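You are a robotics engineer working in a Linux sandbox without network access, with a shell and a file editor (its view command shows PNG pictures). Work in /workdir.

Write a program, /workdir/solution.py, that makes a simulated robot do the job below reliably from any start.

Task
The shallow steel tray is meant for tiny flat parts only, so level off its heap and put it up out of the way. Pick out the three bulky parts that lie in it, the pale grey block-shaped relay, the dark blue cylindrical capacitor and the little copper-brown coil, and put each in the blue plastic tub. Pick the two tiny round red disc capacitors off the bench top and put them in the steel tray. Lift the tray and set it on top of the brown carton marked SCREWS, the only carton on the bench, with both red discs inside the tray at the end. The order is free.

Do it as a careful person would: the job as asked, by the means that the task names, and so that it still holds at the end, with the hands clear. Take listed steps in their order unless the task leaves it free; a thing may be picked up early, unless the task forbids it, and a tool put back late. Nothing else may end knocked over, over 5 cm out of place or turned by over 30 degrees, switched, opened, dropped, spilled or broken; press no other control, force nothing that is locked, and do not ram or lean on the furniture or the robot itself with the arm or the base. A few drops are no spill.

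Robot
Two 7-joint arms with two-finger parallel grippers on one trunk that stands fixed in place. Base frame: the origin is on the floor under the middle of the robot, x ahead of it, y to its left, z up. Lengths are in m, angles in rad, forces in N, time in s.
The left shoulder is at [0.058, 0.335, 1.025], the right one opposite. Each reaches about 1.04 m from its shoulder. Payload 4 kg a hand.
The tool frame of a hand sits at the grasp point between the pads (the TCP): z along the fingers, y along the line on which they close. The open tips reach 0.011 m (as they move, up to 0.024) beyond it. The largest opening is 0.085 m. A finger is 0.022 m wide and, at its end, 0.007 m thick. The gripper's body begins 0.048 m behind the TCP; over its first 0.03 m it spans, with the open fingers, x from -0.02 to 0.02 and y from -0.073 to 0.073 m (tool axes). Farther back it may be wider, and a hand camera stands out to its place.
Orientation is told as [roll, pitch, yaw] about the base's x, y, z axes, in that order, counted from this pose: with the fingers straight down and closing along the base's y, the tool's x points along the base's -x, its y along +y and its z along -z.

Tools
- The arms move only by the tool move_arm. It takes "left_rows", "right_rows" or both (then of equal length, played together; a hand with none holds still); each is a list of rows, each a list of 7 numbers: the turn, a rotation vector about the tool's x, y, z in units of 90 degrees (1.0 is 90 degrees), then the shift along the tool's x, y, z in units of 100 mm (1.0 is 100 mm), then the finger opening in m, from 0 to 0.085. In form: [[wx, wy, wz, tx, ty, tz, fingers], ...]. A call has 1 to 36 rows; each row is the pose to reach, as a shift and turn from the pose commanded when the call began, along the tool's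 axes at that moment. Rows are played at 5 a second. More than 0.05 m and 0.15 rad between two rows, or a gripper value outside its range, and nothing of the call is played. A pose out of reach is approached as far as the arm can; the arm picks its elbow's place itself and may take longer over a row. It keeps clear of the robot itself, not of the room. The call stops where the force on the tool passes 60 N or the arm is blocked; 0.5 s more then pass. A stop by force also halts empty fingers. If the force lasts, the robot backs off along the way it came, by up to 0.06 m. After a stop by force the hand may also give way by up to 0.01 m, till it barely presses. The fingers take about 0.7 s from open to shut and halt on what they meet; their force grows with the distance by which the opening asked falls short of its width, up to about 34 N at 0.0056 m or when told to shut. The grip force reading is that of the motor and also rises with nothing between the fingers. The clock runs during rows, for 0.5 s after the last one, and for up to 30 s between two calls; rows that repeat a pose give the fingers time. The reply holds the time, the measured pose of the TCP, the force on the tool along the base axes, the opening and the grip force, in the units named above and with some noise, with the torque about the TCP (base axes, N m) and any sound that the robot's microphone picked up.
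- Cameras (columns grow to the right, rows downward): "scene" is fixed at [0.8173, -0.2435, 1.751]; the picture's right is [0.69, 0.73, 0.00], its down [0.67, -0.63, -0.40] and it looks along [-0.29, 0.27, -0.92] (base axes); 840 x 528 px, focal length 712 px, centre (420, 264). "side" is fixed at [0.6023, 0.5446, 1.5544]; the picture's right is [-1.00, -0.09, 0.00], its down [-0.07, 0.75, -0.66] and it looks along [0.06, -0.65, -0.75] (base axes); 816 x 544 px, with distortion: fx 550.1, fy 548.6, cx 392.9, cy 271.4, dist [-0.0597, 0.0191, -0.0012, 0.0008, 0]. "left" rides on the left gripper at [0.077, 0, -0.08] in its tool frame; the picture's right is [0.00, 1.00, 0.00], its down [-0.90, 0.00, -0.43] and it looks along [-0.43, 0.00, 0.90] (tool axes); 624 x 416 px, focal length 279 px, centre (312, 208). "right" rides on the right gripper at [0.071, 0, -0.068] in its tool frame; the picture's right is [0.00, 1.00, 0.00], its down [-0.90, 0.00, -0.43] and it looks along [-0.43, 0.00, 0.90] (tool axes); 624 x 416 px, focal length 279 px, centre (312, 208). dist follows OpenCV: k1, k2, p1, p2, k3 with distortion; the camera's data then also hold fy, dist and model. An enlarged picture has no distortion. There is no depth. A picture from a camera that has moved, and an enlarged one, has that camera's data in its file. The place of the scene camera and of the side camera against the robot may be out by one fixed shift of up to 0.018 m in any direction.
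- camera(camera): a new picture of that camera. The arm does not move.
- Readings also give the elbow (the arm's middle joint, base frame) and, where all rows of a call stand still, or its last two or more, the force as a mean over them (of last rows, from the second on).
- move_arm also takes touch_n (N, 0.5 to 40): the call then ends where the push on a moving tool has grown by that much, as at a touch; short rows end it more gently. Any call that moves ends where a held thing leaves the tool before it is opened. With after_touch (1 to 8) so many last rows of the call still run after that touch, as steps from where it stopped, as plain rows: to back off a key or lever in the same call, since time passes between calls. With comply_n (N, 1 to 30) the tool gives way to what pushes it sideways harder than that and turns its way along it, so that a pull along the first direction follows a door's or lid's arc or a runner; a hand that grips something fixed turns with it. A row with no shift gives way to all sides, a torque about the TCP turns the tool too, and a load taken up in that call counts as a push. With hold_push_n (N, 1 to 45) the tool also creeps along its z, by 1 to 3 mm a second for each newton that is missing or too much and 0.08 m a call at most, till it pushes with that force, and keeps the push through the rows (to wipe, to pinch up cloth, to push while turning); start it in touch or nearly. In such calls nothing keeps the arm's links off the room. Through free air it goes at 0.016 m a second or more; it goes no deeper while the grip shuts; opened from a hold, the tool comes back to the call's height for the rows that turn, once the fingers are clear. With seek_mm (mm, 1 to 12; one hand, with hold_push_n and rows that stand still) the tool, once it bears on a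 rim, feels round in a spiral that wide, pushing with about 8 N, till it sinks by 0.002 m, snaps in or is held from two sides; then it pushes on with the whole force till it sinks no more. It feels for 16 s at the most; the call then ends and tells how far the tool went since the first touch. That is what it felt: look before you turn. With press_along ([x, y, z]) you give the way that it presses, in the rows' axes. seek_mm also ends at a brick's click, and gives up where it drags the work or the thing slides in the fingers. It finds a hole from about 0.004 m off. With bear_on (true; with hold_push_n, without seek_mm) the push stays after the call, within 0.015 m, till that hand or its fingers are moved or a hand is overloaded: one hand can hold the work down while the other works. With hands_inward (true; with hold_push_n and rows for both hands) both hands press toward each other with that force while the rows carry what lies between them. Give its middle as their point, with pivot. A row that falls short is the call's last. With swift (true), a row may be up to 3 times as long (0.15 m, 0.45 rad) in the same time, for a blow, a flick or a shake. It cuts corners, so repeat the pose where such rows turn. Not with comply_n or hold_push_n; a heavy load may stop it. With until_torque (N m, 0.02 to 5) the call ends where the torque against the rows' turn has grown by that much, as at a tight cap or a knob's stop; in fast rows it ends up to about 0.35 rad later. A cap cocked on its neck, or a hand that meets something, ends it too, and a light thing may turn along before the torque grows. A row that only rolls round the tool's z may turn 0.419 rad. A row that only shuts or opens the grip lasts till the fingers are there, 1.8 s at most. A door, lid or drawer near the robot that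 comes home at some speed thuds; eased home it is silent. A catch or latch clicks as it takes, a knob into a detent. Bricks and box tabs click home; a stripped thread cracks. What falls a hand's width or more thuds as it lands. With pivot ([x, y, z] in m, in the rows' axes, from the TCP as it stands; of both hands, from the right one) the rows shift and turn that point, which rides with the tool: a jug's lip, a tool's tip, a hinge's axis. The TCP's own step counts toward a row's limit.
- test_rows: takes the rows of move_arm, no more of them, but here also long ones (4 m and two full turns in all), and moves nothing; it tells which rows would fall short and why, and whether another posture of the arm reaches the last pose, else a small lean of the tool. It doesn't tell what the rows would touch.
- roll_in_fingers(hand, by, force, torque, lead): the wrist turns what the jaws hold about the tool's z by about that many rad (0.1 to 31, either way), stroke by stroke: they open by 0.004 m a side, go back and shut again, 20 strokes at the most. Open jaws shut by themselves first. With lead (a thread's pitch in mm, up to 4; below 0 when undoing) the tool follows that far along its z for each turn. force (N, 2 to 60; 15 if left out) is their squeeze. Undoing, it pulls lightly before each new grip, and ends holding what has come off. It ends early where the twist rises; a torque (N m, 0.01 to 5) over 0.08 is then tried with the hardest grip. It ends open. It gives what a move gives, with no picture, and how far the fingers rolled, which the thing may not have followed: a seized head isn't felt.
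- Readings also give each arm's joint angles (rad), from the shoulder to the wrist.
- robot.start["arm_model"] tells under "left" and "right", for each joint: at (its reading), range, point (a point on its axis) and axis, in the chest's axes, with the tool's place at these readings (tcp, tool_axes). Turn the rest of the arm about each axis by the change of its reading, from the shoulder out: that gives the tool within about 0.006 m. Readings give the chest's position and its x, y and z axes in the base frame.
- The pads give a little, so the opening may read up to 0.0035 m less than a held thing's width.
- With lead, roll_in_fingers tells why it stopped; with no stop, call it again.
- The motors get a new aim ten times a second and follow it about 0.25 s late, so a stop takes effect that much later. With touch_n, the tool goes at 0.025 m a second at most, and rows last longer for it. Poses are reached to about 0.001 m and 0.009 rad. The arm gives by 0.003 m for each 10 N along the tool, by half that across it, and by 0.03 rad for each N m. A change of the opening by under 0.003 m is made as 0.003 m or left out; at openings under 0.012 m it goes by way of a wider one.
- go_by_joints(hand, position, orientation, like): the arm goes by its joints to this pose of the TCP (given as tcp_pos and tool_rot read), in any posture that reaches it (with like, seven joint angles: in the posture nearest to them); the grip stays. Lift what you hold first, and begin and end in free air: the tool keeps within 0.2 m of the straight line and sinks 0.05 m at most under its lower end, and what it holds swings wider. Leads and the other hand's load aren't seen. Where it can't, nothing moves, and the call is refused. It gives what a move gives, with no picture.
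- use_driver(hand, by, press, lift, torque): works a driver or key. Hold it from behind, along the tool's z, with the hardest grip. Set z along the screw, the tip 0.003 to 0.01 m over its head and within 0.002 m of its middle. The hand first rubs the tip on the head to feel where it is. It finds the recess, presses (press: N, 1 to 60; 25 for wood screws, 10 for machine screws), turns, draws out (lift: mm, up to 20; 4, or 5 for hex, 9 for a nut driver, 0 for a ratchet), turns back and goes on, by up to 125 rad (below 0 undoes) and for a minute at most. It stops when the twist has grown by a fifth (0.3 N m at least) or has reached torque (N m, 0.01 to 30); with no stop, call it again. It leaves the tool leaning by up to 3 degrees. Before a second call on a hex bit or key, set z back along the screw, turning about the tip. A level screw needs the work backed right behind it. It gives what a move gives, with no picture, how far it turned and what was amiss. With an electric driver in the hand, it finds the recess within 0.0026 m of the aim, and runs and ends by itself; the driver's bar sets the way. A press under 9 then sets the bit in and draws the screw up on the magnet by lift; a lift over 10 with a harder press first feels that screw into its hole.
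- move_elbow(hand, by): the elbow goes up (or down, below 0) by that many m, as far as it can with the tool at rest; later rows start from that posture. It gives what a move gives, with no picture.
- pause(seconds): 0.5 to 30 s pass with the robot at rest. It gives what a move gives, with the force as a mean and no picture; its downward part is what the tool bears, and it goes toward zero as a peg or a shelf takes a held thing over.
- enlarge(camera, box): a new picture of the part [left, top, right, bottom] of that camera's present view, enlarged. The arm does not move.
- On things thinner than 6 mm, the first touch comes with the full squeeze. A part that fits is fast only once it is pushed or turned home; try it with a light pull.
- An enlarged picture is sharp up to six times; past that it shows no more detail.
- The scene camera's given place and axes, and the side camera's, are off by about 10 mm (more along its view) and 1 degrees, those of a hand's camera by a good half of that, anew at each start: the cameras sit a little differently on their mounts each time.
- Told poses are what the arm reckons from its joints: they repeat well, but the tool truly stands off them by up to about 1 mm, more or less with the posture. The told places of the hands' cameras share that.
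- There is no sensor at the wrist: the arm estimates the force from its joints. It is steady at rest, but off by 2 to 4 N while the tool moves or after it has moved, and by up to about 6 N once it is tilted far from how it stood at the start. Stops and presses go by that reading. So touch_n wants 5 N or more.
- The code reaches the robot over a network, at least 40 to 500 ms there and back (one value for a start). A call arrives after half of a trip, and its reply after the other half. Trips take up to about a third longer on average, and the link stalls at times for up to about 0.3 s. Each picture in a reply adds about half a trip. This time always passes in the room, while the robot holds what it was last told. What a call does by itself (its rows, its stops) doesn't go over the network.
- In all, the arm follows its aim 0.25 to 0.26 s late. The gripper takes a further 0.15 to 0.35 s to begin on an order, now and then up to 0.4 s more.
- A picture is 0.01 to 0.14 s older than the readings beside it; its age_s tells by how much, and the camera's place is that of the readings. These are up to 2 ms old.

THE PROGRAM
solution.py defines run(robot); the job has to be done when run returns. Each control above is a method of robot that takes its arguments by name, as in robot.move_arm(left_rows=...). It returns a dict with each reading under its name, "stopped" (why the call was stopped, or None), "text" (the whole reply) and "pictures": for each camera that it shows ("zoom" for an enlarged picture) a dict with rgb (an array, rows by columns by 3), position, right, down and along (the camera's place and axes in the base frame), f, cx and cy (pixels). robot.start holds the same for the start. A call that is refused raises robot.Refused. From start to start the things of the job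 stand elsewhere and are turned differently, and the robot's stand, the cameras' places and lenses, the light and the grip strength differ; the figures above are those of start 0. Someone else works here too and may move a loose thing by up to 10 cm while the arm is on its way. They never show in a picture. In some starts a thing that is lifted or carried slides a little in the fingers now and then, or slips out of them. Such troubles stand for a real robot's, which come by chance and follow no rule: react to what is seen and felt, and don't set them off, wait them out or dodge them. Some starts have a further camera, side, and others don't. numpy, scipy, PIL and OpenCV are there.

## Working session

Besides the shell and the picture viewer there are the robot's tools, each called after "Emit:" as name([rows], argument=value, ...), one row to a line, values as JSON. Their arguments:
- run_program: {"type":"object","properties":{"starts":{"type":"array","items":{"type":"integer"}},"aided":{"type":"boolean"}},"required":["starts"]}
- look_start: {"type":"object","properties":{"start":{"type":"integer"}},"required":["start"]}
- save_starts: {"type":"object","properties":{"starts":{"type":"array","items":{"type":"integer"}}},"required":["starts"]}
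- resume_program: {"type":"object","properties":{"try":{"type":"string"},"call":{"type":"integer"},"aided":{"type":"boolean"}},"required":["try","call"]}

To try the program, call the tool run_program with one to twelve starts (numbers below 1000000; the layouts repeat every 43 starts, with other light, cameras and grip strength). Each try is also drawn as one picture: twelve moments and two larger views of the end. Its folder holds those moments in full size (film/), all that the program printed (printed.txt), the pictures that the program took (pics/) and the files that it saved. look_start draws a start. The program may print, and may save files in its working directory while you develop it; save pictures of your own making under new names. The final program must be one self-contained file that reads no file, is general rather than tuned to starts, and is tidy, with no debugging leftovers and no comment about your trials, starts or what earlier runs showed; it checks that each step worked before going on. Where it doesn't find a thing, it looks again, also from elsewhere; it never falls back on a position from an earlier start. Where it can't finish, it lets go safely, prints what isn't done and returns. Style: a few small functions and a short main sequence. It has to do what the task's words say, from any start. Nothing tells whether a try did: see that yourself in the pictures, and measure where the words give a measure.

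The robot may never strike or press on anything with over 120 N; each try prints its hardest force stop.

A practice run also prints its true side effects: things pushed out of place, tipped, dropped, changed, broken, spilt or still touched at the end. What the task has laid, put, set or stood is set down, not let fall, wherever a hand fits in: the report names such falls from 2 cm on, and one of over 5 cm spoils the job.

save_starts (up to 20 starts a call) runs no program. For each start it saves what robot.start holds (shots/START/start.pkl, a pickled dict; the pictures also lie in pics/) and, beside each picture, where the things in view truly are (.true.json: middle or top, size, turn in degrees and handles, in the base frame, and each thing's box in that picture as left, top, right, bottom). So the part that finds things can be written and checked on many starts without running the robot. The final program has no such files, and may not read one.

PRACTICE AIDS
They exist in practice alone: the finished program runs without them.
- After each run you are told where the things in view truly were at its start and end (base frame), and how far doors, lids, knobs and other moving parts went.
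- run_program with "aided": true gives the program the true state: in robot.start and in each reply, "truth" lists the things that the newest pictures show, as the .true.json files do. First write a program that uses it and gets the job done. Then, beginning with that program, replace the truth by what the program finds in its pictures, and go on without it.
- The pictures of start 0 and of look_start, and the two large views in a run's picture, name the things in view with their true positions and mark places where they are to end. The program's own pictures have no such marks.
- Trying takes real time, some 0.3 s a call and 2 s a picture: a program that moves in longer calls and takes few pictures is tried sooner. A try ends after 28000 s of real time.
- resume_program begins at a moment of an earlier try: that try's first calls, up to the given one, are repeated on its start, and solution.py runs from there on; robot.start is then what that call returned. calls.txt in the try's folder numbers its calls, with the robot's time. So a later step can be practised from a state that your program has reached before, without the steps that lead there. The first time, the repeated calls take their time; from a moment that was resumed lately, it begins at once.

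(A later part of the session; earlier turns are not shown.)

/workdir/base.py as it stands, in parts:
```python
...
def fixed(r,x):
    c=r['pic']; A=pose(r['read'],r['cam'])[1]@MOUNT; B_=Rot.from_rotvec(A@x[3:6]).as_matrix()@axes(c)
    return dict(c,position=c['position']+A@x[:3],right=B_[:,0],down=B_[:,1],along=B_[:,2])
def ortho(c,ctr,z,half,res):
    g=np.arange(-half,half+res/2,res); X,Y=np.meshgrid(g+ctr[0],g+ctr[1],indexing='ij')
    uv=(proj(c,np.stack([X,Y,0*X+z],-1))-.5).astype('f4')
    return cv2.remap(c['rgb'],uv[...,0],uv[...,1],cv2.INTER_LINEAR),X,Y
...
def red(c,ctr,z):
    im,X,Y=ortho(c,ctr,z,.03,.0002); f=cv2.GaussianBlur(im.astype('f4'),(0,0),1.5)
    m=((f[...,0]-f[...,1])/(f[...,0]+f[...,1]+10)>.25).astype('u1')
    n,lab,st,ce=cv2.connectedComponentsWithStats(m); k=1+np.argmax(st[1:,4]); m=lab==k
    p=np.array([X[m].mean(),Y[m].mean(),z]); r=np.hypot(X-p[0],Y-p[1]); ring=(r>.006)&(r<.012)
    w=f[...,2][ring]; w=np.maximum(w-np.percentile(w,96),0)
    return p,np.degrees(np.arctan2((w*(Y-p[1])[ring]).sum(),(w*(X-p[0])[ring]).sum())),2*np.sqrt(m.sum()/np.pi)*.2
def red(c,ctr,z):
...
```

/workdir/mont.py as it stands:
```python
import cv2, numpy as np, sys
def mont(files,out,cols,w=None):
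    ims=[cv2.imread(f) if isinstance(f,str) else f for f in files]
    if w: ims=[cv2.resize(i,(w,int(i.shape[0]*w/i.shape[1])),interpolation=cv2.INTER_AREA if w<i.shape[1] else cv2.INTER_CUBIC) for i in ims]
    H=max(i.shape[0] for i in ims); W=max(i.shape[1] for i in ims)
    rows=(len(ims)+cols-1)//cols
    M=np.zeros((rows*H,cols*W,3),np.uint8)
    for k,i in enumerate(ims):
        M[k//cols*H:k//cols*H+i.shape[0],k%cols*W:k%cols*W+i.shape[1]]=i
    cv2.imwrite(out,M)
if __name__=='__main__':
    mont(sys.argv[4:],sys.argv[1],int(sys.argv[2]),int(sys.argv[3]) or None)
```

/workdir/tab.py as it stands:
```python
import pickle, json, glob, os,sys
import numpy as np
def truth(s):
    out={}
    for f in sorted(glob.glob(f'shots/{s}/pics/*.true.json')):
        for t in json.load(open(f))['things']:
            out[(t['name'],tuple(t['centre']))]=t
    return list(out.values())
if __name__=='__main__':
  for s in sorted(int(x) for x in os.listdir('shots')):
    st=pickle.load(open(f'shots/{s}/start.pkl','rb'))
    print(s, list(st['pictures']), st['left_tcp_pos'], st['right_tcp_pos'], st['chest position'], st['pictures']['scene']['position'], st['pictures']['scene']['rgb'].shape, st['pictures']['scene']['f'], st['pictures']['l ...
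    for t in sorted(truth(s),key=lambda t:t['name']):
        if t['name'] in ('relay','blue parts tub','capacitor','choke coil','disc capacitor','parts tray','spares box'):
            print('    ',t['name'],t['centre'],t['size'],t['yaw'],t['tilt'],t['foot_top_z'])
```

Emit:
run_program(starts=[3,5,8,12,20,26,30,33], aided=true)

```text
start 3: the program ran to its end; ended at 73 s after 44 calls; force stops 0; side effects: none; picture: runs/010_start3/film.png
truly, at the start (base frame, m): relay middle [0.72, -0.01, 0.775], turned 180.0 degrees; blue parts tub middle [0.708, -0.122, 0.78], turned -176.0 degrees; capacitor middle [0.642, -0.006, 0.771], turned -90.0 degrees; choke coil middle [0.684, -0.012, 0.77], turned 180.0 degrees; disc capacitor middle [0.67, 0.409, 0.763], turned -139.0 degrees; parts tray middle [0.68, -0.01, 0.77], turned 175.0 degrees; disc capacitor middle [0.714, 0.32, 0.762], turned -70.0 degrees; spares box middle [0.701, -0.262, 0.805], turned -87.0 degrees; far socket switch middle [0.523, 0.345, 0.798], turned to -10.0 degrees (shut -10.0, open 10.0); black plug adapter middle [0.514, 0.401, 0.812], turned -120.0 degrees; middle socket switch middle [0.546, 0.383, 0.798], turned to -10.0 degrees (shut -10.0, open 10.0); heat sink middle [0.574, 0.284, 0.775], turned -130.0 degrees; orange iron plug middle [0.54, 0.434, 0.808], turned -120.0 degrees; extension board middle [0.529, 0.392, 0.778], turned -120.0 degrees; near socket switch middle [0.567, 0.419, 0.798], turned to -10.0 degrees (shut -10.0, open 10.0); soldering iron middle [0.571, 0.349, 0.773], turned -123.0 degrees
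truly, at the end (base frame, m): relay middle [0.72, -0.01, 0.775], turned 180.0 degrees; blue parts tub middle [0.708, -0.122, 0.78], turned -176.0 degrees; capacitor middle [0.642, -0.006, 0.771], turned -90.0 degrees; choke coil middle [0.684, -0.012, 0.77], turned 180.0 degrees; disc capacitor middle [0.67, 0.409, 0.763], turned -139.0 degrees; parts tray middle [0.68, -0.01, 0.77], turned 175.0 degrees; disc capacitor middle [0.714, 0.32, 0.762], turned -70.0 degrees; spares box middle [0.701, -0.262, 0.805], turned -87.0 degrees; black plug adapter middle [0.514, 0.401, 0.812], turned -120.0 degrees; orange iron plug middle [0.54, 0.434, 0.808], turned -120.0 degrees; middle socket switch middle [0.546, 0.383, 0.798], turned to -10.0 degrees (shut -10.0, open 10.0); far socket switch middle [0.523, 0.345, 0.798], turned to -10.0 degrees (shut -10.0, open 10.0); near socket switch middle [0.567, 0.419, 0.798], turned to -10.0 degrees (shut -10.0, open 10.0); extension board middle [0.529, 0.392, 0.778], turned -120.0 degrees; soldering iron middle [0.571, 0.349, 0.773], turned -123.0 degrees; silver capacitor middle [0.629, 0.388, 0.767], turned -150.0 degrees
truly, parts that move: far socket switch turns from -10 (shut) to 10 (open) degrees: -10 at the start, -10 to -10 on the way, -10 at the end; middle socket switch turns from -10 (shut) to 10 (open) degrees: -10 at the start, -10 to -10 on the way, -10 at the end; near socket switch turns from -10 (shut) to 10 (open) degrees: -10 at the start, -10 to -10 on the way, -10 at the end; sprung battery contact slides from 0 (shut) to 4 (open) mm: -0 at the start, -0 to -0 on the way, -0 at the end; black test button slides from 0 (shut) to 1 (open) mm: -0 at the start, -0 to -0 on the way, -0 at the end; tester switch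 turns from -10 (shut) to 10 (open) degrees: -10 at the start, -10 to -10 on the way, -10 at the end; red slider slides from 0 (shut) to 12 (open) mm: -0 at the start, -0 to -0 on the way, -0 at the end

start 5: the program ran to its end; ended at 65 s after 44 calls; force stops 0; side effects: none; picture: runs/010_start5/film.png
truly, at the start (base frame, m): relay middle [0.72, -0.01, 0.775], turned -180.0 degrees; blue parts tub middle [0.575, -0.207, 0.78], turned 18.0 degrees; capacitor middle [0.642, -0.006, 0.771], turned -90.0 degrees; choke coil middle [0.684, -0.012, 0.77], turned -180.0 degrees; parts tray middle [0.68, -0.01, 0.77], turned 175.0 degrees; disc capacitor middle [0.801, 0.384, 0.762], turned -93.0 degrees; spares box middle [0.821, -0.225, 0.805], turned 129.0 degrees; far socket switch middle [0.523, 0.345, 0.798], turned to -10.0 degrees (shut -10.0, open 10.0); black plug adapter middle [0.514, 0.401, 0.812], turned -120.0 degrees; middle socket switch middle [0.545, 0.383, 0.798], turned to -10.0 degrees (shut -10.0, open 10.0); heat sink middle [0.574, 0.284, 0.775], turned -130.0 degrees; iron rest middle [0.565, 0.12, 0.782], turned -92.0 degrees; orange iron plug middle [0.54, 0.434, 0.808], turned -120.0 degrees; extension board middle [0.528, 0.393, 0.778], turned -120.0 degrees; near socket switch middle [0.566, 0.419, 0.798], turned to -10.0 degrees (shut -10.0, open 10.0); soldering iron middle [0.571, 0.35, 0.773], turned -123.0 degrees
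truly, at the end (base frame, m): relay middle [0.72, -0.01, 0.775], turned -180.0 degrees; blue parts tub middle [0.575, -0.207, 0.78], turned 18.0 degrees; capacitor middle [0.642, -0.006, 0.771], turned -90.0 degrees; choke coil middle [0.684, -0.012, 0.77], turned -180.0 degrees; disc capacitor middle [0.75, 0.09, 0.762], turned 45.0 degrees; parts tray middle [0.68, -0.01, 0.77], turned 175.0 degrees; disc capacitor middle [0.801, 0.384, 0.762], turned -93.0 degrees; spares box middle [0.821, -0.225, 0.805], turned 129.0 degrees; black plug adapter middle [0.514, 0.401, 0.812], turned -120.0 degrees; orange iron plug middle [0.54, 0.434, 0.808], turned -120.0 degrees; middle socket switch middle [0.545, 0.383, 0.798], turned to -10.0 degrees (shut -10.0, open 10.0); far socket switch middle [0.523, 0.345, 0.798], turned to -10.0 degrees (shut -10.0, open 10.0); near socket switch middle [0.566, 0.419, 0.798], turned to -10.0 degrees (shut -10.0, open 10.0); extension board middle [0.528, 0.393, 0.778], turned -120.0 degrees; soldering iron middle [0.571, 0.35, 0.773], turned -123.0 degrees; silver capacitor middle [0.629, 0.389, 0.767], turned -150.0 degrees
truly, parts that move: far socket switch turns from -10 (shut) to 10 (open) degrees: -10 at the start, -10 to -10 on the way, -10 at the end; middle socket switch turns from -10 (shut) to 10 (open) degrees: -10 at the start, -10 to -10 on the way, -10 at the end; near socket switch turns from -10 (shut) to 10 (open) degrees: -10 at the start, -10 to -10 on the way, -10 at the end; sprung battery contact slides from 0 (shut) to 4 (open) mm: -0 at the start, -0 to -0 on the way, -0 at the end; black test button slides from 0 (shut) to 1 (open) mm: -0 at the start, -0 to -0 on the way, -0 at the end; tester switch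 turns from -10 (shut) to 10 (open) degrees: -10 at the start, -10 to -10 on the way, -10 at the end; mains switch turns from -10 (shut) to 10 (open) degrees: 10 at the start, 10 to 10 on the way, 10 at the end; red slider slides from 0 (shut) to 12 (open) mm: -0 at the start, -0 to -0 on the way, -0 at the end

start 8: the program ran to its end; ended at 73 s after 44 calls; force stops 0; side effects: none; picture: runs/010_start8/film.png
truly, at the start (base frame, m): relay middle [0.72, -0.06, 0.775], turned 180.0 degrees; blue parts tub middle [0.761, -0.257, 0.78], turned 62.0 degrees; capacitor middle [0.642, -0.056, 0.771], turned -90.0 degrees; choke coil middle [0.684, -0.062, 0.77], turned 180.0 degrees; disc capacitor middle [0.672, 0.041, 0.762], turned -149.0 degrees; parts tray middle [0.68, -0.06, 0.77], turned 175.0 degrees; disc capacitor middle [0.781, 0.333, 0.762], turned 100.0 degrees; spares box middle [0.58, -0.338, 0.805], turned -9.0 degrees; iron rest middle [0.565, 0.07, 0.782], turned -92.0 degrees; far socket switch middle [0.523, 0.295, 0.798], turned to -10.0 degrees (shut -10.0, open 10.0); heat sink middle [0.574, 0.234, 0.775], turned -130.0 degrees; black plug adapter middle [0.514, 0.351, 0.812], turned -120.0 degrees; middle socket switch middle [0.545, 0.333, 0.798], turned to -10.0 degrees (shut -10.0, open 10.0); AV line tester middle [0.68, 0.1, 0.777], turned -176.0 degrees; tester switch middle [0.715, 0.112, 0.795], turned to -10.0 degrees (shut -10.0, open 10.0); orange iron plug middle [0.54, 0.384, 0.808], turned -120.0 degrees
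truly, at the end (base frame, m): relay middle [0.72, -0.06, 0.775], turned 180.0 degrees; blue parts tub middle [0.761, -0.257, 0.78], turned 62.0 degrees; capacitor middle [0.642, -0.056, 0.771], turned -90.0 degrees; choke coil middle [0.684, -0.062, 0.77], turned 180.0 degrees; disc capacitor middle [0.672, 0.041, 0.762], turned -149.0 degrees; parts tray middle [0.68, -0.06, 0.77], turned 175.0 degrees; disc capacitor middle [0.781, 0.333, 0.762], turned 100.0 degrees; spares box middle [0.58, -0.338, 0.805], turned -9.0 degrees; black plug adapter middle [0.514, 0.351, 0.812], turned -120.0 degrees; orange iron plug middle [0.54, 0.384, 0.808], turned -120.0 degrees; near socket switch middle [0.567, 0.369, 0.798], turned to -10.0 degrees (shut -10.0, open 10.0); middle socket switch middle [0.545, 0.333, 0.798], turned to -10.0 degrees (shut -10.0, open 10.0); extension board middle [0.529, 0.342, 0.778], turned -120.0 degrees; far socket switch middle [0.523, 0.295, 0.798], turned to -10.0 degrees (shut -10.0, open 10.0); soldering iron middle [0.571, 0.299, 0.773], turned -123.0 degrees; insulated spade terminal middle [0.629, 0.361, 0.763], turned -110.0 degrees
truly, parts that move: far socket switch turns from -10 (shut) to 10 (open) degrees: -10 at the start, -10 to -10 on the way, -10 at the end; middle socket switch turns from -10 (shut) to 10 (open) degrees: -10 at the start, -10 to -10 on the way, -10 at the end; tester switch turns from -10 (shut) to 10 (open) degrees: -10 at the start, -10 to -10 on the way, -10 at the end; sprung battery contact slides from 0 (shut) to 4 (open) mm: -0 at the start, -0 to -0 on the way, -0 at the end; black test button slides from 0 (shut) to 1 (open) mm: -0 at the start, -0 to -0 on the way, -0 at the end; mains switch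 turns from -10 (shut) to 10 (open) degrees: 10 at the start, 10 to 10 on the way, 10 at the end; red slider slides from 0 (shut) to 12 (open) mm: -0 at the start, -0 to -0 on the way, -0 at the end; near socket switch turns from -10 (shut) to 10 (open) degrees: -10 at the start, -10 to -10 on the way, -10 at the end

start 12: the program ran to its end; ended at 63 s after 44 calls; force stops 0; side effects: none; picture: runs/010_start12/film.png
truly, at the start (base frame, m): relay middle [0.72, -0.01, 0.775], turned 180.0 degrees; blue parts tub middle [0.797, -0.188, 0.78], turned 133.0 degrees; capacitor middle [0.642, -0.006, 0.771], turned -90.0 degrees; choke coil middle [0.684, -0.012, 0.77], turned 180.0 degrees; disc capacitor middle [0.671, 0.087, 0.762], turned -21.0 degrees; parts tray middle [0.68, -0.01, 0.77], turned 175.0 degrees; disc capacitor middle [0.802, 0.368, 0.762], turned -145.0 degrees; spares box middle [0.601, -0.189, 0.805], turned -173.0 degrees; far socket switch middle [0.523, 0.345, 0.798], turned to -10.0 degrees (shut -10.0, open 10.0); iron rest middle [0.565, 0.12, 0.782], turned -92.0 degrees; heat sink middle [0.574, 0.284, 0.775], turned -130.0 degrees; black plug adapter middle [0.514, 0.401, 0.812], turned -120.0 degrees; middle socket switch middle [0.546, 0.383, 0.798], turned to -10.0 degrees (shut -10.0, open 10.0); AV line tester middle [0.68, 0.15, 0.777], turned -176.0 degrees; tester switch middle [0.715, 0.162, 0.795], turned to -10.0 degrees (shut -10.0, open 10.0); extension board middle [0.529, 0.392, 0.778], turned -120.0 degrees
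truly, at the end (base frame, m): relay middle [0.72, -0.01, 0.775], turned 180.0 degrees; blue parts tub middle [0.797, -0.188, 0.78], turned 133.0 degrees; capacitor middle [0.642, -0.006, 0.771], turned -90.0 degrees; choke coil middle [0.684, -0.012, 0.77], turned 180.0 degrees; disc capacitor middle [0.671, 0.087, 0.762], turned -21.0 degrees; parts tray middle [0.68, -0.01, 0.77], turned 175.0 degrees; disc capacitor middle [0.802, 0.368, 0.762], turned -145.0 degrees; spares box middle [0.601, -0.189, 0.805], turned -173.0 degrees; black plug adapter middle [0.514, 0.401, 0.812], turned -120.0 degrees; orange iron plug middle [0.54, 0.434, 0.808], turned -120.0 degrees; middle socket switch middle [0.546, 0.383, 0.798], turned to -10.0 degrees (shut -10.0, open 10.0); far socket switch middle [0.523, 0.345, 0.798], turned to -10.0 degrees (shut -10.0, open 10.0); near socket switch middle [0.567, 0.419, 0.798], turned to -10.0 degrees (shut -10.0, open 10.0); extension board middle [0.529, 0.392, 0.778], turned -120.0 degrees; soldering iron middle [0.571, 0.349, 0.773], turned -123.0 degrees; silver capacitor middle [0.629, 0.388, 0.767], turned -150.0 degrees
truly, parts that move: far socket switch turns from -10 (shut) to 10 (open) degrees: -10 at the start, -10 to -10 on the way, -10 at the end; middle socket switch turns from -10 (shut) to 10 (open) degrees: -10 at the start, -10 to -10 on the way, -10 at the end; tester switch turns from -10 (shut) to 10 (open) degrees: -10 at the start, -10 to -10 on the way, -10 at the end; sprung battery contact slides from 0 (shut) to 4 (open) mm: -0 at the start, -0 to -0 on the way, -0 at the end; black test button slides from 0 (shut) to 1 (open) mm: -0 at the start, -0 to -0 on the way, -0 at the end; red slider slides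 from 0 (shut) to 12 (open) mm: -0 at the start, -0 to -0 on the way, -0 at the end; near socket switch turns from -10 (shut) to 10 (open) degrees: -10 at the start, -10 to -10 on the way, -10 at the end

start 20: the program ran to its end; ended at 60 s after 44 calls; force stops 0; side effects: none; picture: runs/010_start20/film.png
truly, at the start (base frame, m): relay middle [0.77, 0.04, 0.775], turned 180.0 degrees; blue parts tub middle [0.65, -0.075, 0.78], turned 180.0 degrees; capacitor middle [0.692, 0.044, 0.771], turned -90.0 degrees; choke coil middle [0.734, 0.038, 0.77], turned 180.0 degrees; disc capacitor middle [0.78, 0.278, 0.764], turned 91.0 degrees; parts tray middle [0.73, 0.04, 0.77], turned 175.0 degrees; disc capacitor middle [0.88, 0.379, 0.762], turned -11.0 degrees; spares box middle [0.623, -0.238, 0.805], turned -173.0 degrees; mains switch middle [0.528, -0.234, 0.637], turned to 10.0 degrees (shut -10.0, open 10.0); iron rest middle [0.615, 0.17, 0.782], turned -92.0 degrees; far socket switch middle [0.573, 0.395, 0.798], turned to -10.0 degrees (shut -10.0, open 10.0); black plug adapter middle [0.564, 0.451, 0.812], turned -120.0 degrees; heat sink middle [0.624, 0.334, 0.775], turned -130.0 degrees; middle socket switch middle [0.596, 0.433, 0.798], turned to -10.0 degrees (shut -10.0, open 10.0); extension board middle [0.579, 0.442, 0.778], turned -120.0 degrees; orange iron plug middle [0.59, 0.484, 0.808], turned -120.0 degrees
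truly, at the end (base frame, m): relay middle [0.77, 0.04, 0.775], turned 180.0 degrees; blue parts tub middle [0.65, -0.075, 0.78], turned 180.0 degrees; capacitor middle [0.692, 0.044, 0.771], turned -90.0 degrees; choke coil middle [0.734, 0.038, 0.77], turned 180.0 degrees; disc capacitor middle [0.78, 0.278, 0.764], turned 91.0 degrees; parts tray middle [0.73, 0.04, 0.77], turned 175.0 degrees; disc capacitor middle [0.88, 0.379, 0.762], turned -11.0 degrees; spares box middle [0.623, -0.238, 0.805], turned -173.0 degrees; black plug adapter middle [0.564, 0.451, 0.812], turned -120.0 degrees; orange iron plug middle [0.59, 0.484, 0.808], turned -120.0 degrees; far socket switch middle [0.573, 0.395, 0.798], turned to -10.0 degrees (shut -10.0, open 10.0); middle socket switch middle [0.596, 0.433, 0.798], turned to -10.0 degrees (shut -10.0, open 10.0); extension board middle [0.579, 0.442, 0.778], turned -120.0 degrees; near socket switch middle [0.617, 0.469, 0.798], turned to -10.0 degrees (shut -10.0, open 10.0); soldering iron middle [0.621, 0.399, 0.773], turned -123.0 degrees; heat sink middle [0.624, 0.334, 0.775], turned -130.0 degrees
truly, parts that move: mains switch turns from -10 (shut) to 10 (open) degrees: 10 at the start, 10 to 10 on the way, 10 at the end; far socket switch turns from -10 (shut) to 10 (open) degrees: -10 at the start, -10 to -10 on the way, -10 at the end; middle socket switch turns from -10 (shut) to 10 (open) degrees: -10 at the start, -10 to -10 on the way, -10 at the end; sprung battery contact slides from 0 (shut) to 4 (open) mm: -0 at the start, -0 to -0 on the way, -0 at the end; black test button slides from 0 (shut) to 1 (open) mm: -0 at the start, -0 to -0 on the way, -0 at the end; tester switch turns from -10 (shut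) to 10 (open) degrees: -10 at the start, -10 to -10 on the way, -10 at the end; red slider slides from 0 (shut) to 12 (open) mm: -0 at the start, -0 to -0 on the way, -0 at the end; near socket switch turns from -10 (shut) to 10 (open) degrees: -10 at the start, -10 to -10 on the way, -10 at the end

start 26: the program ran to its end; ended at 64 s after 44 calls; force stops 0; side effects: none; picture: runs/010_start26/film.png
truly, at the start (base frame, m): relay middle [0.77, -0.01, 0.775], turned 180.0 degrees; blue parts tub middle [0.605, -0.19, 0.78], turned -62.0 degrees; capacitor middle [0.692, -0.006, 0.771], turned -90.0 degrees; choke coil middle [0.734, -0.012, 0.77], turned 180.0 degrees; disc capacitor middle [0.844, 0.323, 0.762], turned 143.0 degrees; parts tray middle [0.73, -0.01, 0.77], turned 175.0 degrees; disc capacitor middle [0.76, 0.226, 0.763], turned -144.0 degrees; spares box middle [0.863, -0.276, 0.805], turned -159.0 degrees; iron rest middle [0.615, 0.12, 0.782], turned -92.0 degrees; far socket switch middle [0.573, 0.345, 0.798], turned to -10.0 degrees (shut -10.0, open 10.0); heat sink middle [0.624, 0.284, 0.775], turned -130.0 degrees; black plug adapter middle [0.564, 0.401, 0.812], turned -120.0 degrees; middle socket switch middle [0.596, 0.383, 0.798], turned to -10.0 degrees (shut -10.0, open 10.0); extension board middle [0.579, 0.392, 0.778], turned -120.0 degrees; AV line tester middle [0.73, 0.15, 0.777], turned -176.0 degrees; orange iron plug middle [0.59, 0.434, 0.808], turned -120.0 degrees
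truly, at the end (base frame, m): relay middle [0.77, -0.01, 0.775], turned 180.0 degrees; blue parts tub middle [0.605, -0.19, 0.78], turned -62.0 degrees; capacitor middle [0.692, -0.006, 0.771], turned -90.0 degrees; choke coil middle [0.734, -0.012, 0.77], turned 180.0 degrees; disc capacitor middle [0.844, 0.323, 0.762], turned 143.0 degrees; parts tray middle [0.73, -0.01, 0.77], turned 175.0 degrees; disc capacitor middle [0.76, 0.226, 0.763], turned -144.0 degrees; spares box middle [0.863, -0.276, 0.805], turned -159.0 degrees; black plug adapter middle [0.564, 0.401, 0.812], turned -120.0 degrees; orange iron plug middle [0.59, 0.434, 0.808], turned -120.0 degrees; far socket switch middle [0.573, 0.345, 0.798], turned to -10.0 degrees (shut -10.0, open 10.0); middle socket switch middle [0.596, 0.383, 0.798], turned to -10.0 degrees (shut -10.0, open 10.0); extension board middle [0.579, 0.392, 0.778], turned -120.0 degrees; near socket switch middle [0.617, 0.419, 0.798], turned to -10.0 degrees (shut -10.0, open 10.0); soldering iron middle [0.621, 0.349, 0.773], turned -123.0 degrees; heat sink middle [0.624, 0.284, 0.775], turned -130.0 degrees
truly, parts that move: far socket switch turns from -10 (shut) to 10 (open) degrees: -10 at the start, -10 to -10 on the way, -10 at the end; middle socket switch turns from -10 (shut) to 10 (open) degrees: -10 at the start, -10 to -10 on the way, -10 at the end; sprung battery contact slides from 0 (shut) to 4 (open) mm: -0 at the start, -0 to -0 on the way, -0 at the end; mains switch turns from -10 (shut) to 10 (open) degrees: 10 at the start, 10 to 10 on the way, 10 at the end; tester switch turns from -10 (shut) to 10 (open) degrees: -10 at the start, -10 to -10 on the way, -10 at the end; black test button slides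 from 0 (shut) to 1 (open) mm: -0 at the start, -0 to -0 on the way, -0 at the end; red slider slides from 0 (shut) to 12 (open) mm: -0 at the start, -0 to -0 on the way, -0 at the end; near socket switch turns from -10 (shut) to 10 (open) degrees: -10 at the start, -10 to -10 on the way, -10 at the end

start 30: the program ran to its end; ended at 64 s after 44 calls; force stops 0; side effects: none; picture: runs/010_start30/film.png
truly, at the start (base frame, m): relay middle [0.72, 0.04, 0.775], turned 180.0 degrees; blue parts tub middle [0.6, -0.075, 0.78], turned 180.0 degrees; capacitor middle [0.642, 0.044, 0.771], turned -90.0 degrees; choke coil middle [0.684, 0.038, 0.77], turned 180.0 degrees; disc capacitor middle [0.63, 0.131, 0.762], turned 34.0 degrees; parts tray middle [0.68, 0.04, 0.77], turned 175.0 degrees; disc capacitor middle [0.704, 0.343, 0.762], turned 93.0 degrees; spares box middle [0.779, -0.129, 0.805], turned -4.0 degrees; far socket switch middle [0.523, 0.395, 0.798], turned to -10.0 degrees (shut -10.0, open 10.0); black plug adapter middle [0.514, 0.451, 0.812], turned -120.0 degrees; middle socket switch middle [0.546, 0.433, 0.798], turned to -10.0 degrees (shut -10.0, open 10.0); heat sink middle [0.574, 0.334, 0.775], turned -130.0 degrees; orange iron plug middle [0.54, 0.484, 0.808], turned -120.0 degrees; extension board middle [0.529, 0.442, 0.778], turned -120.0 degrees; iron rest middle [0.565, 0.17, 0.782], turned -92.0 degrees; near socket switch middle [0.567, 0.469, 0.798], turned to -10.0 degrees (shut -10.0, open 10.0)
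truly, at the end (base frame, m): relay middle [0.72, 0.04, 0.775], turned 180.0 degrees; blue parts tub middle [0.6, -0.075, 0.78], turned 180.0 degrees; capacitor middle [0.642, 0.044, 0.771], turned -90.0 degrees; choke coil middle [0.684, 0.038, 0.77], turned 180.0 degrees; disc capacitor middle [0.63, 0.131, 0.762], turned 34.0 degrees; parts tray middle [0.68, 0.04, 0.77], turned 175.0 degrees; disc capacitor middle [0.704, 0.343, 0.762], turned 93.0 degrees; spares box middle [0.779, -0.129, 0.805], turned -4.0 degrees; black plug adapter middle [0.514, 0.451, 0.812], turned -120.0 degrees; orange iron plug middle [0.54, 0.484, 0.808], turned -120.0 degrees; far socket switch middle [0.523, 0.395, 0.798], turned to -10.0 degrees (shut -10.0, open 10.0); middle socket switch middle [0.546, 0.433, 0.798], turned to -10.0 degrees (shut -10.0, open 10.0); extension board middle [0.529, 0.442, 0.778], turned -120.0 degrees; near socket switch middle [0.567, 0.469, 0.798], turned to -10.0 degrees (shut -10.0, open 10.0); soldering iron middle [0.571, 0.399, 0.773], turned -123.0 degrees; heat sink middle [0.574, 0.334, 0.775], turned -130.0 degrees
truly, parts that move: far socket switch turns from -10 (shut) to 10 (open) degrees: -10 at the start, -10 to -10 on the way, -10 at the end; middle socket switch turns from -10 (shut) to 10 (open) degrees: -10 at the start, -10 to -10 on the way, -10 at the end; near socket switch turns from -10 (shut) to 10 (open) degrees: -10 at the start, -10 to -10 on the way, -10 at the end; sprung battery contact slides from 0 (shut) to 4 (open) mm: -0 at the start, -0 to -0 on the way, -0 at the end; black test button slides from 0 (shut) to 1 (open) mm: -0 at the start, -0 to -0 on the way, -0 at the end; tester switch turns from -10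 (shut) to 10 (open) degrees: -10 at the start, -10 to -10 on the way, -10 at the end; red slider slides from 0 (shut) to 12 (open) mm: -0 at the start, -0 to -0 on the way, -0 at the end

start 33: the program ran to its end; ended at 62 s after 44 calls; force stops 0; side effects: none; picture: runs/010_start33/film.png
truly, at the start (base frame, m): relay middle [0.72, -0.06, 0.775], turned 180.0 degrees; blue parts tub middle [0.628, -0.28, 0.78], turned -82.0 degrees; capacitor middle [0.642, -0.056, 0.771], turned -90.0 degrees; choke coil middle [0.684, -0.062, 0.77], turned 180.0 degrees; disc capacitor middle [0.651, 0.034, 0.762], turned 121.0 degrees; parts tray middle [0.68, -0.06, 0.77], turned 175.0 degrees; disc capacitor middle [0.719, 0.271, 0.762], turned 169.0 degrees; spares box middle [0.857, -0.301, 0.805], turned -90.0 degrees; far socket switch middle [0.523, 0.295, 0.798], turned to -10.0 degrees (shut -10.0, open 10.0); black plug adapter middle [0.514, 0.351, 0.812], turned -120.0 degrees; middle socket switch middle [0.545, 0.333, 0.798], turned to -10.0 degrees (shut -10.0, open 10.0); heat sink middle [0.574, 0.234, 0.775], turned -130.0 degrees; iron rest middle [0.565, 0.07, 0.782], turned -92.0 degrees; orange iron plug middle [0.54, 0.384, 0.808], turned -120.0 degrees; extension board middle [0.529, 0.342, 0.778], turned -120.0 degrees; near socket switch middle [0.567, 0.369, 0.798], turned to -10.0 degrees (shut -10.0, open 10.0)
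truly, at the end (base frame, m): relay middle [0.72, -0.06, 0.775], turned 180.0 degrees; blue parts tub middle [0.628, -0.28, 0.78], turned -82.0 degrees; capacitor middle [0.642, -0.056, 0.771], turned -90.0 degrees; choke coil middle [0.684, -0.062, 0.77], turned 180.0 degrees; disc capacitor middle [0.651, 0.034, 0.762], turned 121.0 degrees; parts tray middle [0.68, -0.06, 0.77], turned 175.0 degrees; disc capacitor middle [0.719, 0.271, 0.762], turned 169.0 degrees; spares box middle [0.857, -0.301, 0.805], turned -90.0 degrees; black plug adapter middle [0.514, 0.351, 0.812], turned -120.0 degrees; orange iron plug middle [0.54, 0.384, 0.808], turned -120.0 degrees; near socket switch middle [0.567, 0.369, 0.798], turned to -10.0 degrees (shut -10.0, open 10.0); middle socket switch middle [0.545, 0.333, 0.798], turned to -10.0 degrees (shut -10.0, open 10.0); extension board middle [0.529, 0.342, 0.778], turned -120.0 degrees; far socket switch middle [0.523, 0.295, 0.798], turned to -10.0 degrees (shut -10.0, open 10.0); soldering iron middle [0.571, 0.299, 0.773], turned -123.0 degrees; insulated spade terminal middle [0.629, 0.361, 0.763], turned -110.0 degrees
truly, parts that move: far socket switch turns from -10 (shut) to 10 (open) degrees: -10 at the start, -10 to -10 on the way, -10 at the end; middle socket switch turns from -10 (shut) to 10 (open) degrees: -10 at the start, -10 to -10 on the way, -10 at the end; near socket switch turns from -10 (shut) to 10 (open) degrees: -10 at the start, -10 to -10 on the way, -10 at the end; sprung battery contact slides from 0 (shut) to 4 (open) mm: -0 at the start, -0 to -0 on the way, -0 at the end; black test button slides from 0 (shut) to 1 (open) mm: -0 at the start, -0 to -0 on the way, -0 at the end; tester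 switch turns from -10 (shut) to 10 (open) degrees: -10 at the start, -10 to -10 on the way, -10 at the end; red slider slides from 0 (shut) to 12 (open) mm: -0 at the start, -0 to -0 on the way, -0 at the end
```

```bash
cd /workdir; grep -h '^cal' runs/010_*/printed.txt | cut -c1-75; head -6 runs/010_start3/printed.txt; cat > dev.py <<'E'
from base import *
from mont import mont
import glob
def load(s):
    L=pickle.load(open(f'runs/010_start{s}/log.pkl','rb')); X={r['cam']:r['x'] for r in L if 'x' in r}
    for r in L: r['c']=fixed(r,X[r['cam']]); r['H']=X[r['cam']][6]
    return L
S=[3,5,8,12,20,26,30,33]
E
cat > t8.py <<'E'
from dev import *
ims=[]
for s in S:
    L=load(s); r=[r for r in L if r['tag']=='st'][0]
    ims.append(ortho(r['c'],r['ctr'],.775,.08,.0004)[0][:,60:340,::-1])
mont(ims,'/tmp/m.png',4)
E
python3 t8.py
```

```text
cal 1323 [-3.1, 2.8, -3.0, 8.0, -4.8, -1.6, 762.3] 0.233834597472643
cal 1807 [-3.9, -3.1, 0.2, -9.7, -2.2, 2.8, 760.7] 0.2232028339738748
cal 1729 [0.8, 4.3, 11.4, 3.9, -8.2, 2.3, 758.7] 0.23410755977823494
cal 1423 [-3.2, -1.5, 3.9, -7.7, 7.8, -2.8, 759.3] 0.24392895260280656
cal 2543 [-3.1, 2.3, -14.8, 1.3, -1.4, -1.9, 760.5] 0.18323183778809482
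cal 730 [2.4, -1.4, 5.4, -6.1, 5.6, 7.1, 759.6] 0.3073029876198875
cal 1852 [0.8, -2.4, 4.8, -4.0, 0.9, -9.1, 760.7] 0.16533385581429805
cal 1840 [1.9, 1.5, 10.5, 5.0, 9.2, -14.7, 760.5] 0.19526289497540095
cal 1504 [0.0, 2.3, -1.5, -2.0, -3.2, -3.2, 760.1] 0.23292508724737093
cal 1382 [-2.3, 1.3, -6.3, -2.8, 5.3, -1.7, 760.4] 0.22660736378847524
cal 2010 [2.8, -1.1, -8.2, 7.4, 1.7, 4.5, 758.8] 0.21330983262762837
cal 1463 [6.8, -3.8, 5.5, 6.0, -3.9, 5.3, 761.1] 0.1974947143314476
cal 2090 [0.3, -2.6, -2.6, -7.1, 12.2, -13.1, 759.7] 0.15474771765827677
cal 1937 [1.9, 0.2, -3.3, -5.7, -1.9, 0.3, 760.3] 0.18484730417457976
cal 2794 [2.2, 2.8, 1.0, -2.7, 1.5, 4.9, 759.1] 0.17066699861428836
cal 1636 [-1.2, -3.2, 14.4, -2.9, 5.9, -1.1, 759.5] 0.19927056546877042
0.616 [ 0.647 -0.167  0.979]
0.637 [ 0.689 -0.073  0.933]
0.636 [ 0.71  -0.063  1.015]
0.585 [ 0.707 -0.302  1.015]
0.575 [ 0.665 -0.295  0.952]
0.643 [ 0.697 -0.277  0.98 ]
```

View /tmp/m.png

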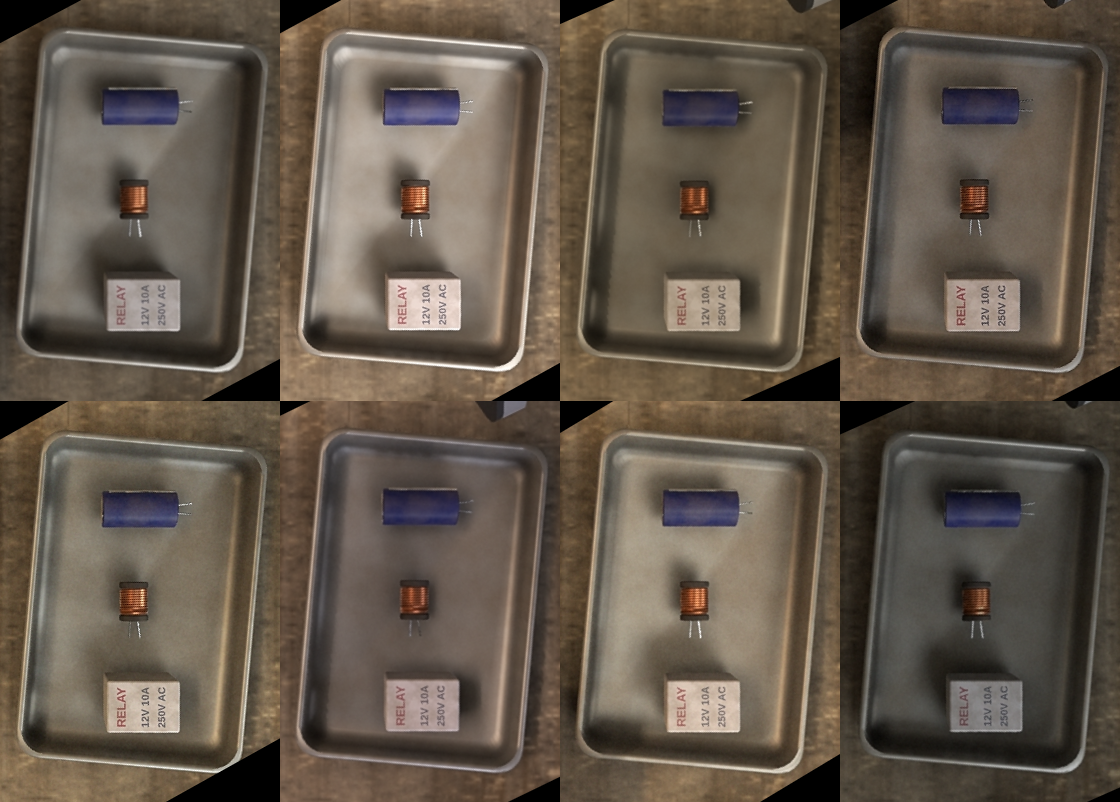

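```bash
cd /workdir; cat > t9.py <<'E'
from dev import *
import time
def relief(cs,ctr,H,half=.06,res=.0005):
    zs=np.arange(0,.046,.001); C=[]
    for z in zs:
        I=[cv2.GaussianBlur(np.log(ortho(c,ctr,H+z,half,res)[0].astype('f4')+15),(0,0),.7) for c in cs]
        D=[I[a]-I[b] for a,b in((0,1),(1,2),(0,2))]
        if z==0: off=[np.median(d,(0,1)) for d in D]
        C.append(cv2.GaussianBlur(sum(abs(d-o-.8*cv2.GaussianBlur(d-o,(0,0),6)).mean(2) for d,o in zip(D,off)),(0,0),2))
    C=np.array(C); noise=np.median(C[0])
    C[1:]=C[1:]*1.25+noise*(.2+15*zs[1:,None,None])
    return cv2.medianBlur(zs[C.argmin(0)].astype('f4'),5)
ims=[]
for s in S[:7]:
    L=load(s); R=[r for r in L if r['tag']=='st']
    for k in (0,3,6):
        if k==0 and s not in(3,12,30,20): continue
        r=R[k]; t=time.time(); h=relief([r['c'] for r in R[k:k+3]],r['ctr'],r['H'],.05)
        im=ortho(r['c'],r['ctr'],r['H'],.05,.0005)[0][...,::-1]
        ims.append(np.vstack([im,cv2.applyColorMap((np.sqrt(h/.045)*255).astype('u1'),cv2.COLORMAP_TURBO)]))
print(time.time()-t)
mont(ims,'/tmp/m.png',9)
E
python3 t9.py
```

```text
0.4648258686065674
```

View /tmp/m.png

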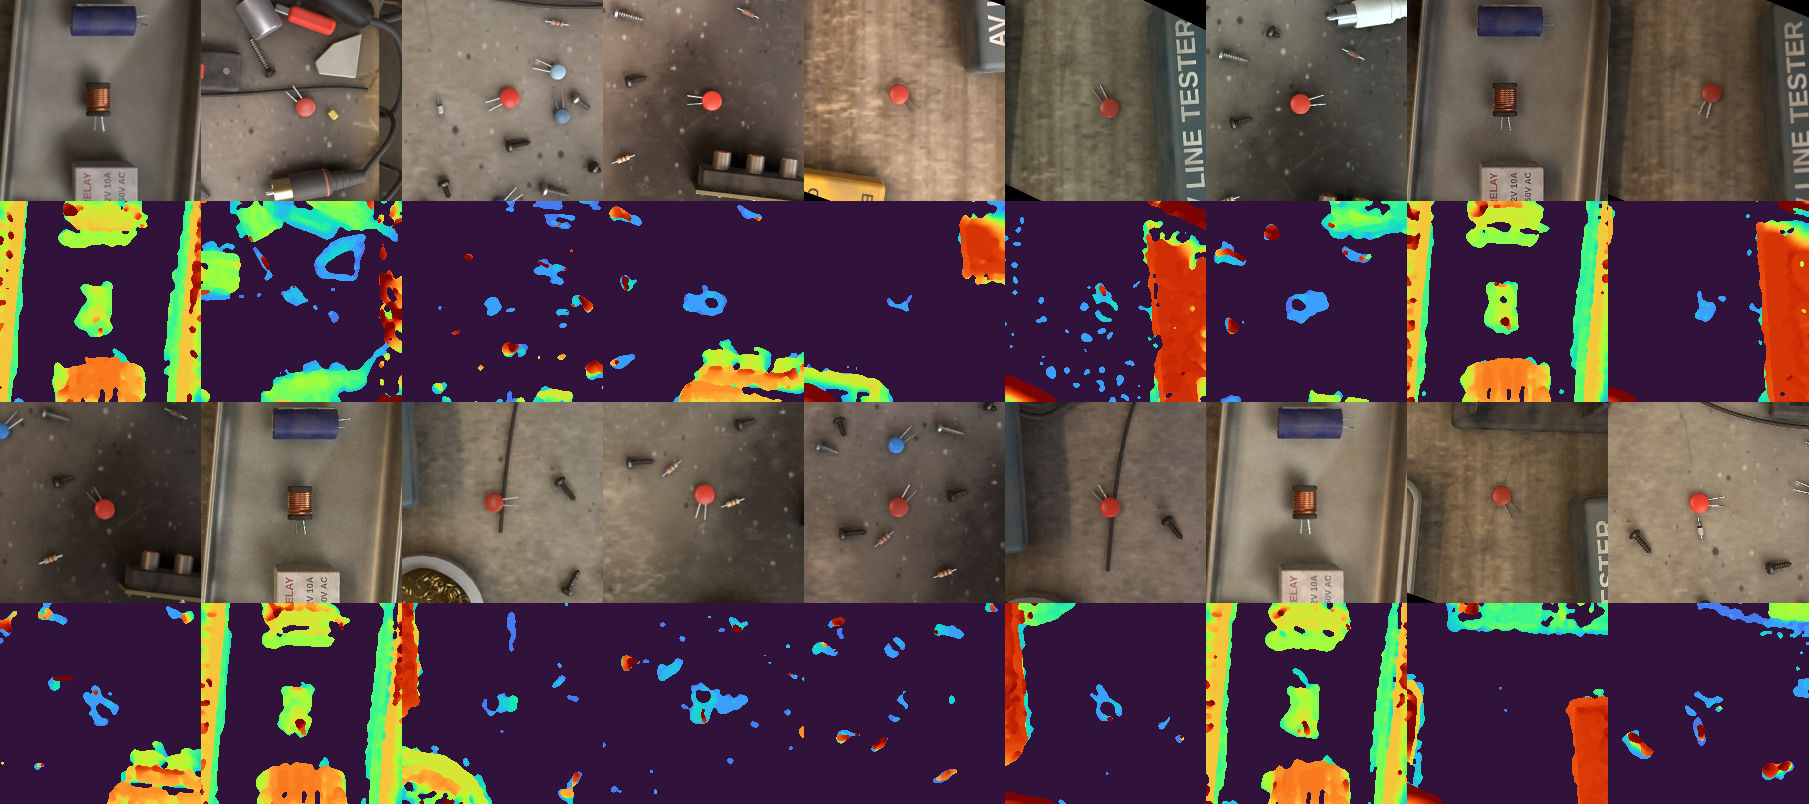

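```bash
cd /workdir
cat > t10.py <<'E'
from dev import *
from tab import truth
np.set_printoptions(precision=2,suppress=True,linewidth=200)
def col(c,P,half):
    im=ortho(c,P,P[2],half,half/5)[0].reshape(-1,3)
    if (im.sum(1)==0).any(): return None
    l=np.median(np.log(im+8.),0); return np.array([l[0]-l[1],l[1]-l[2],l.mean()])
rows={}
for s in S:
    L=load(s); T={t['name']:t for t in truth(s)}
    for h in ('right','left'):
        cs=[r['c'] for r in L if r['tag']=='cal' and r['cam']==h]
        l=np.log(np.concatenate([c['rgb'][:260].reshape(-1,3) for c in cs])+8.)
        ref=np.array([np.median(l[:,0]-l[:,1]),np.median(l[:,1]-l[:,2]),np.median(l.mean(1))]); rows.setdefault('ref '+h,[]).append(ref)
        st=[r for r in L if r['tag']=='st' and r['cam']==h]
        if h=='right':
            for n,o,hf in (('relay',(0,0,.011),.007),('capacitor',(0,.004,.003),.004),('choke coil',(.003,0,.003),.003),('parts tray',(0,.025,-.006),.008)):
                rows.setdefault(n,[]).append(col(st[0]['c'],np.array(T[n]['centre'])+o,hf))
            for n,o in (('blue parts tub',(0,0,0)),('spares box',(0,0,.045))):
                v=[col(c,np.array(T[n]['centre'])+o,.015) for c in cs]; rows.setdefault(n,[]).append(np.median([x for x in v if x is not None],0))
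        else:
            d=red(st[0]['c'],st[0]['ctr'],.762)[0]; rows.setdefault('disc',[]).append(col(st[0]['c'],d,.0025))
for k,v in rows.items():
    v=np.array(v); print(k.ljust(15),'RG',v[:,0],'GB',v[:,1],'L',v[:,2])
E
python3 t10.py
```

```text
ref right       RG [0.15 0.18 0.18 0.2  0.17 0.21 0.21 0.11] GB [0.2  0.24 0.3  0.25 0.28 0.2  0.3  0.18] L [4.63 5.   4.67 4.66 4.77 4.62 4.73 4.47]
relay           RG [0.05 0.09 0.1  0.11 0.08 0.12 0.1  0.02] GB [0.03 0.05 0.13 0.07 0.09 0.03 0.1  0.01] L [5.11 5.38 5.1  5.09 5.24 5.11 5.27 4.89]
capacitor       RG [ 0.05  0.06  0.05  0.03  0.05  0.07  0.07 -0.02] GB [-0.39 -0.37 -0.37 -0.35 -0.37 -0.48 -0.32 -0.38] L [4.32 4.58 4.13 4.17 4.3  4.17 4.41 4.01]
choke coil      RG [0.09 0.19 0.31 0.26 0.21 0.16 0.38 0.16] GB [0.15 0.18 0.3  0.17 0.2  0.09 0.19 0.17] L [4.5  4.63 4.18 4.2  4.33 4.29 4.37 4.04]
parts tray      RG [0.06 0.1  0.12 0.12 0.09 0.13 0.11 0.04] GB [0.09 0.11 0.19 0.14 0.16 0.1  0.16 0.07] L [4.66 5.   4.62 4.62 4.77 4.65 4.92 4.35]
blue parts tub  RG [-0.14 -0.11 -0.11 -0.12 -0.1  -0.05 -0.11 -0.18] GB [-0.41 -0.42 -0.32 -0.37 -0.3  -0.39 -0.34 -0.45] L [3.96 4.45 4.3  4.22 4.28 4.14 4.06 3.7 ]
spares box      RG [0.26 0.24 0.26 0.29 0.27 0.28 0.27 0.18] GB [0.34 0.33 0.42 0.38 0.44 0.32 0.4  0.31] L [4.62 5.21 4.95 4.65 4.86 4.97 5.02 4.68]
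ref left        RG [0.11 0.17 0.05 0.15 0.12 0.16 0.16 0.07] GB [0.16 0.18 0.17 0.18 0.19 0.15 0.24 0.15] L [4.71 4.95 4.62 4.54 4.72 4.44 4.8  4.78]
disc            RG [0.74 1.04 0.85 0.96 0.79 0.9  0.91 0.85] GB [0.11 0.21 0.22 0.27 0.24 0.17 0.3  0.19] L [4.83 4.78 4.4  4.24 4.58 4.48 4.45 4.36]
```

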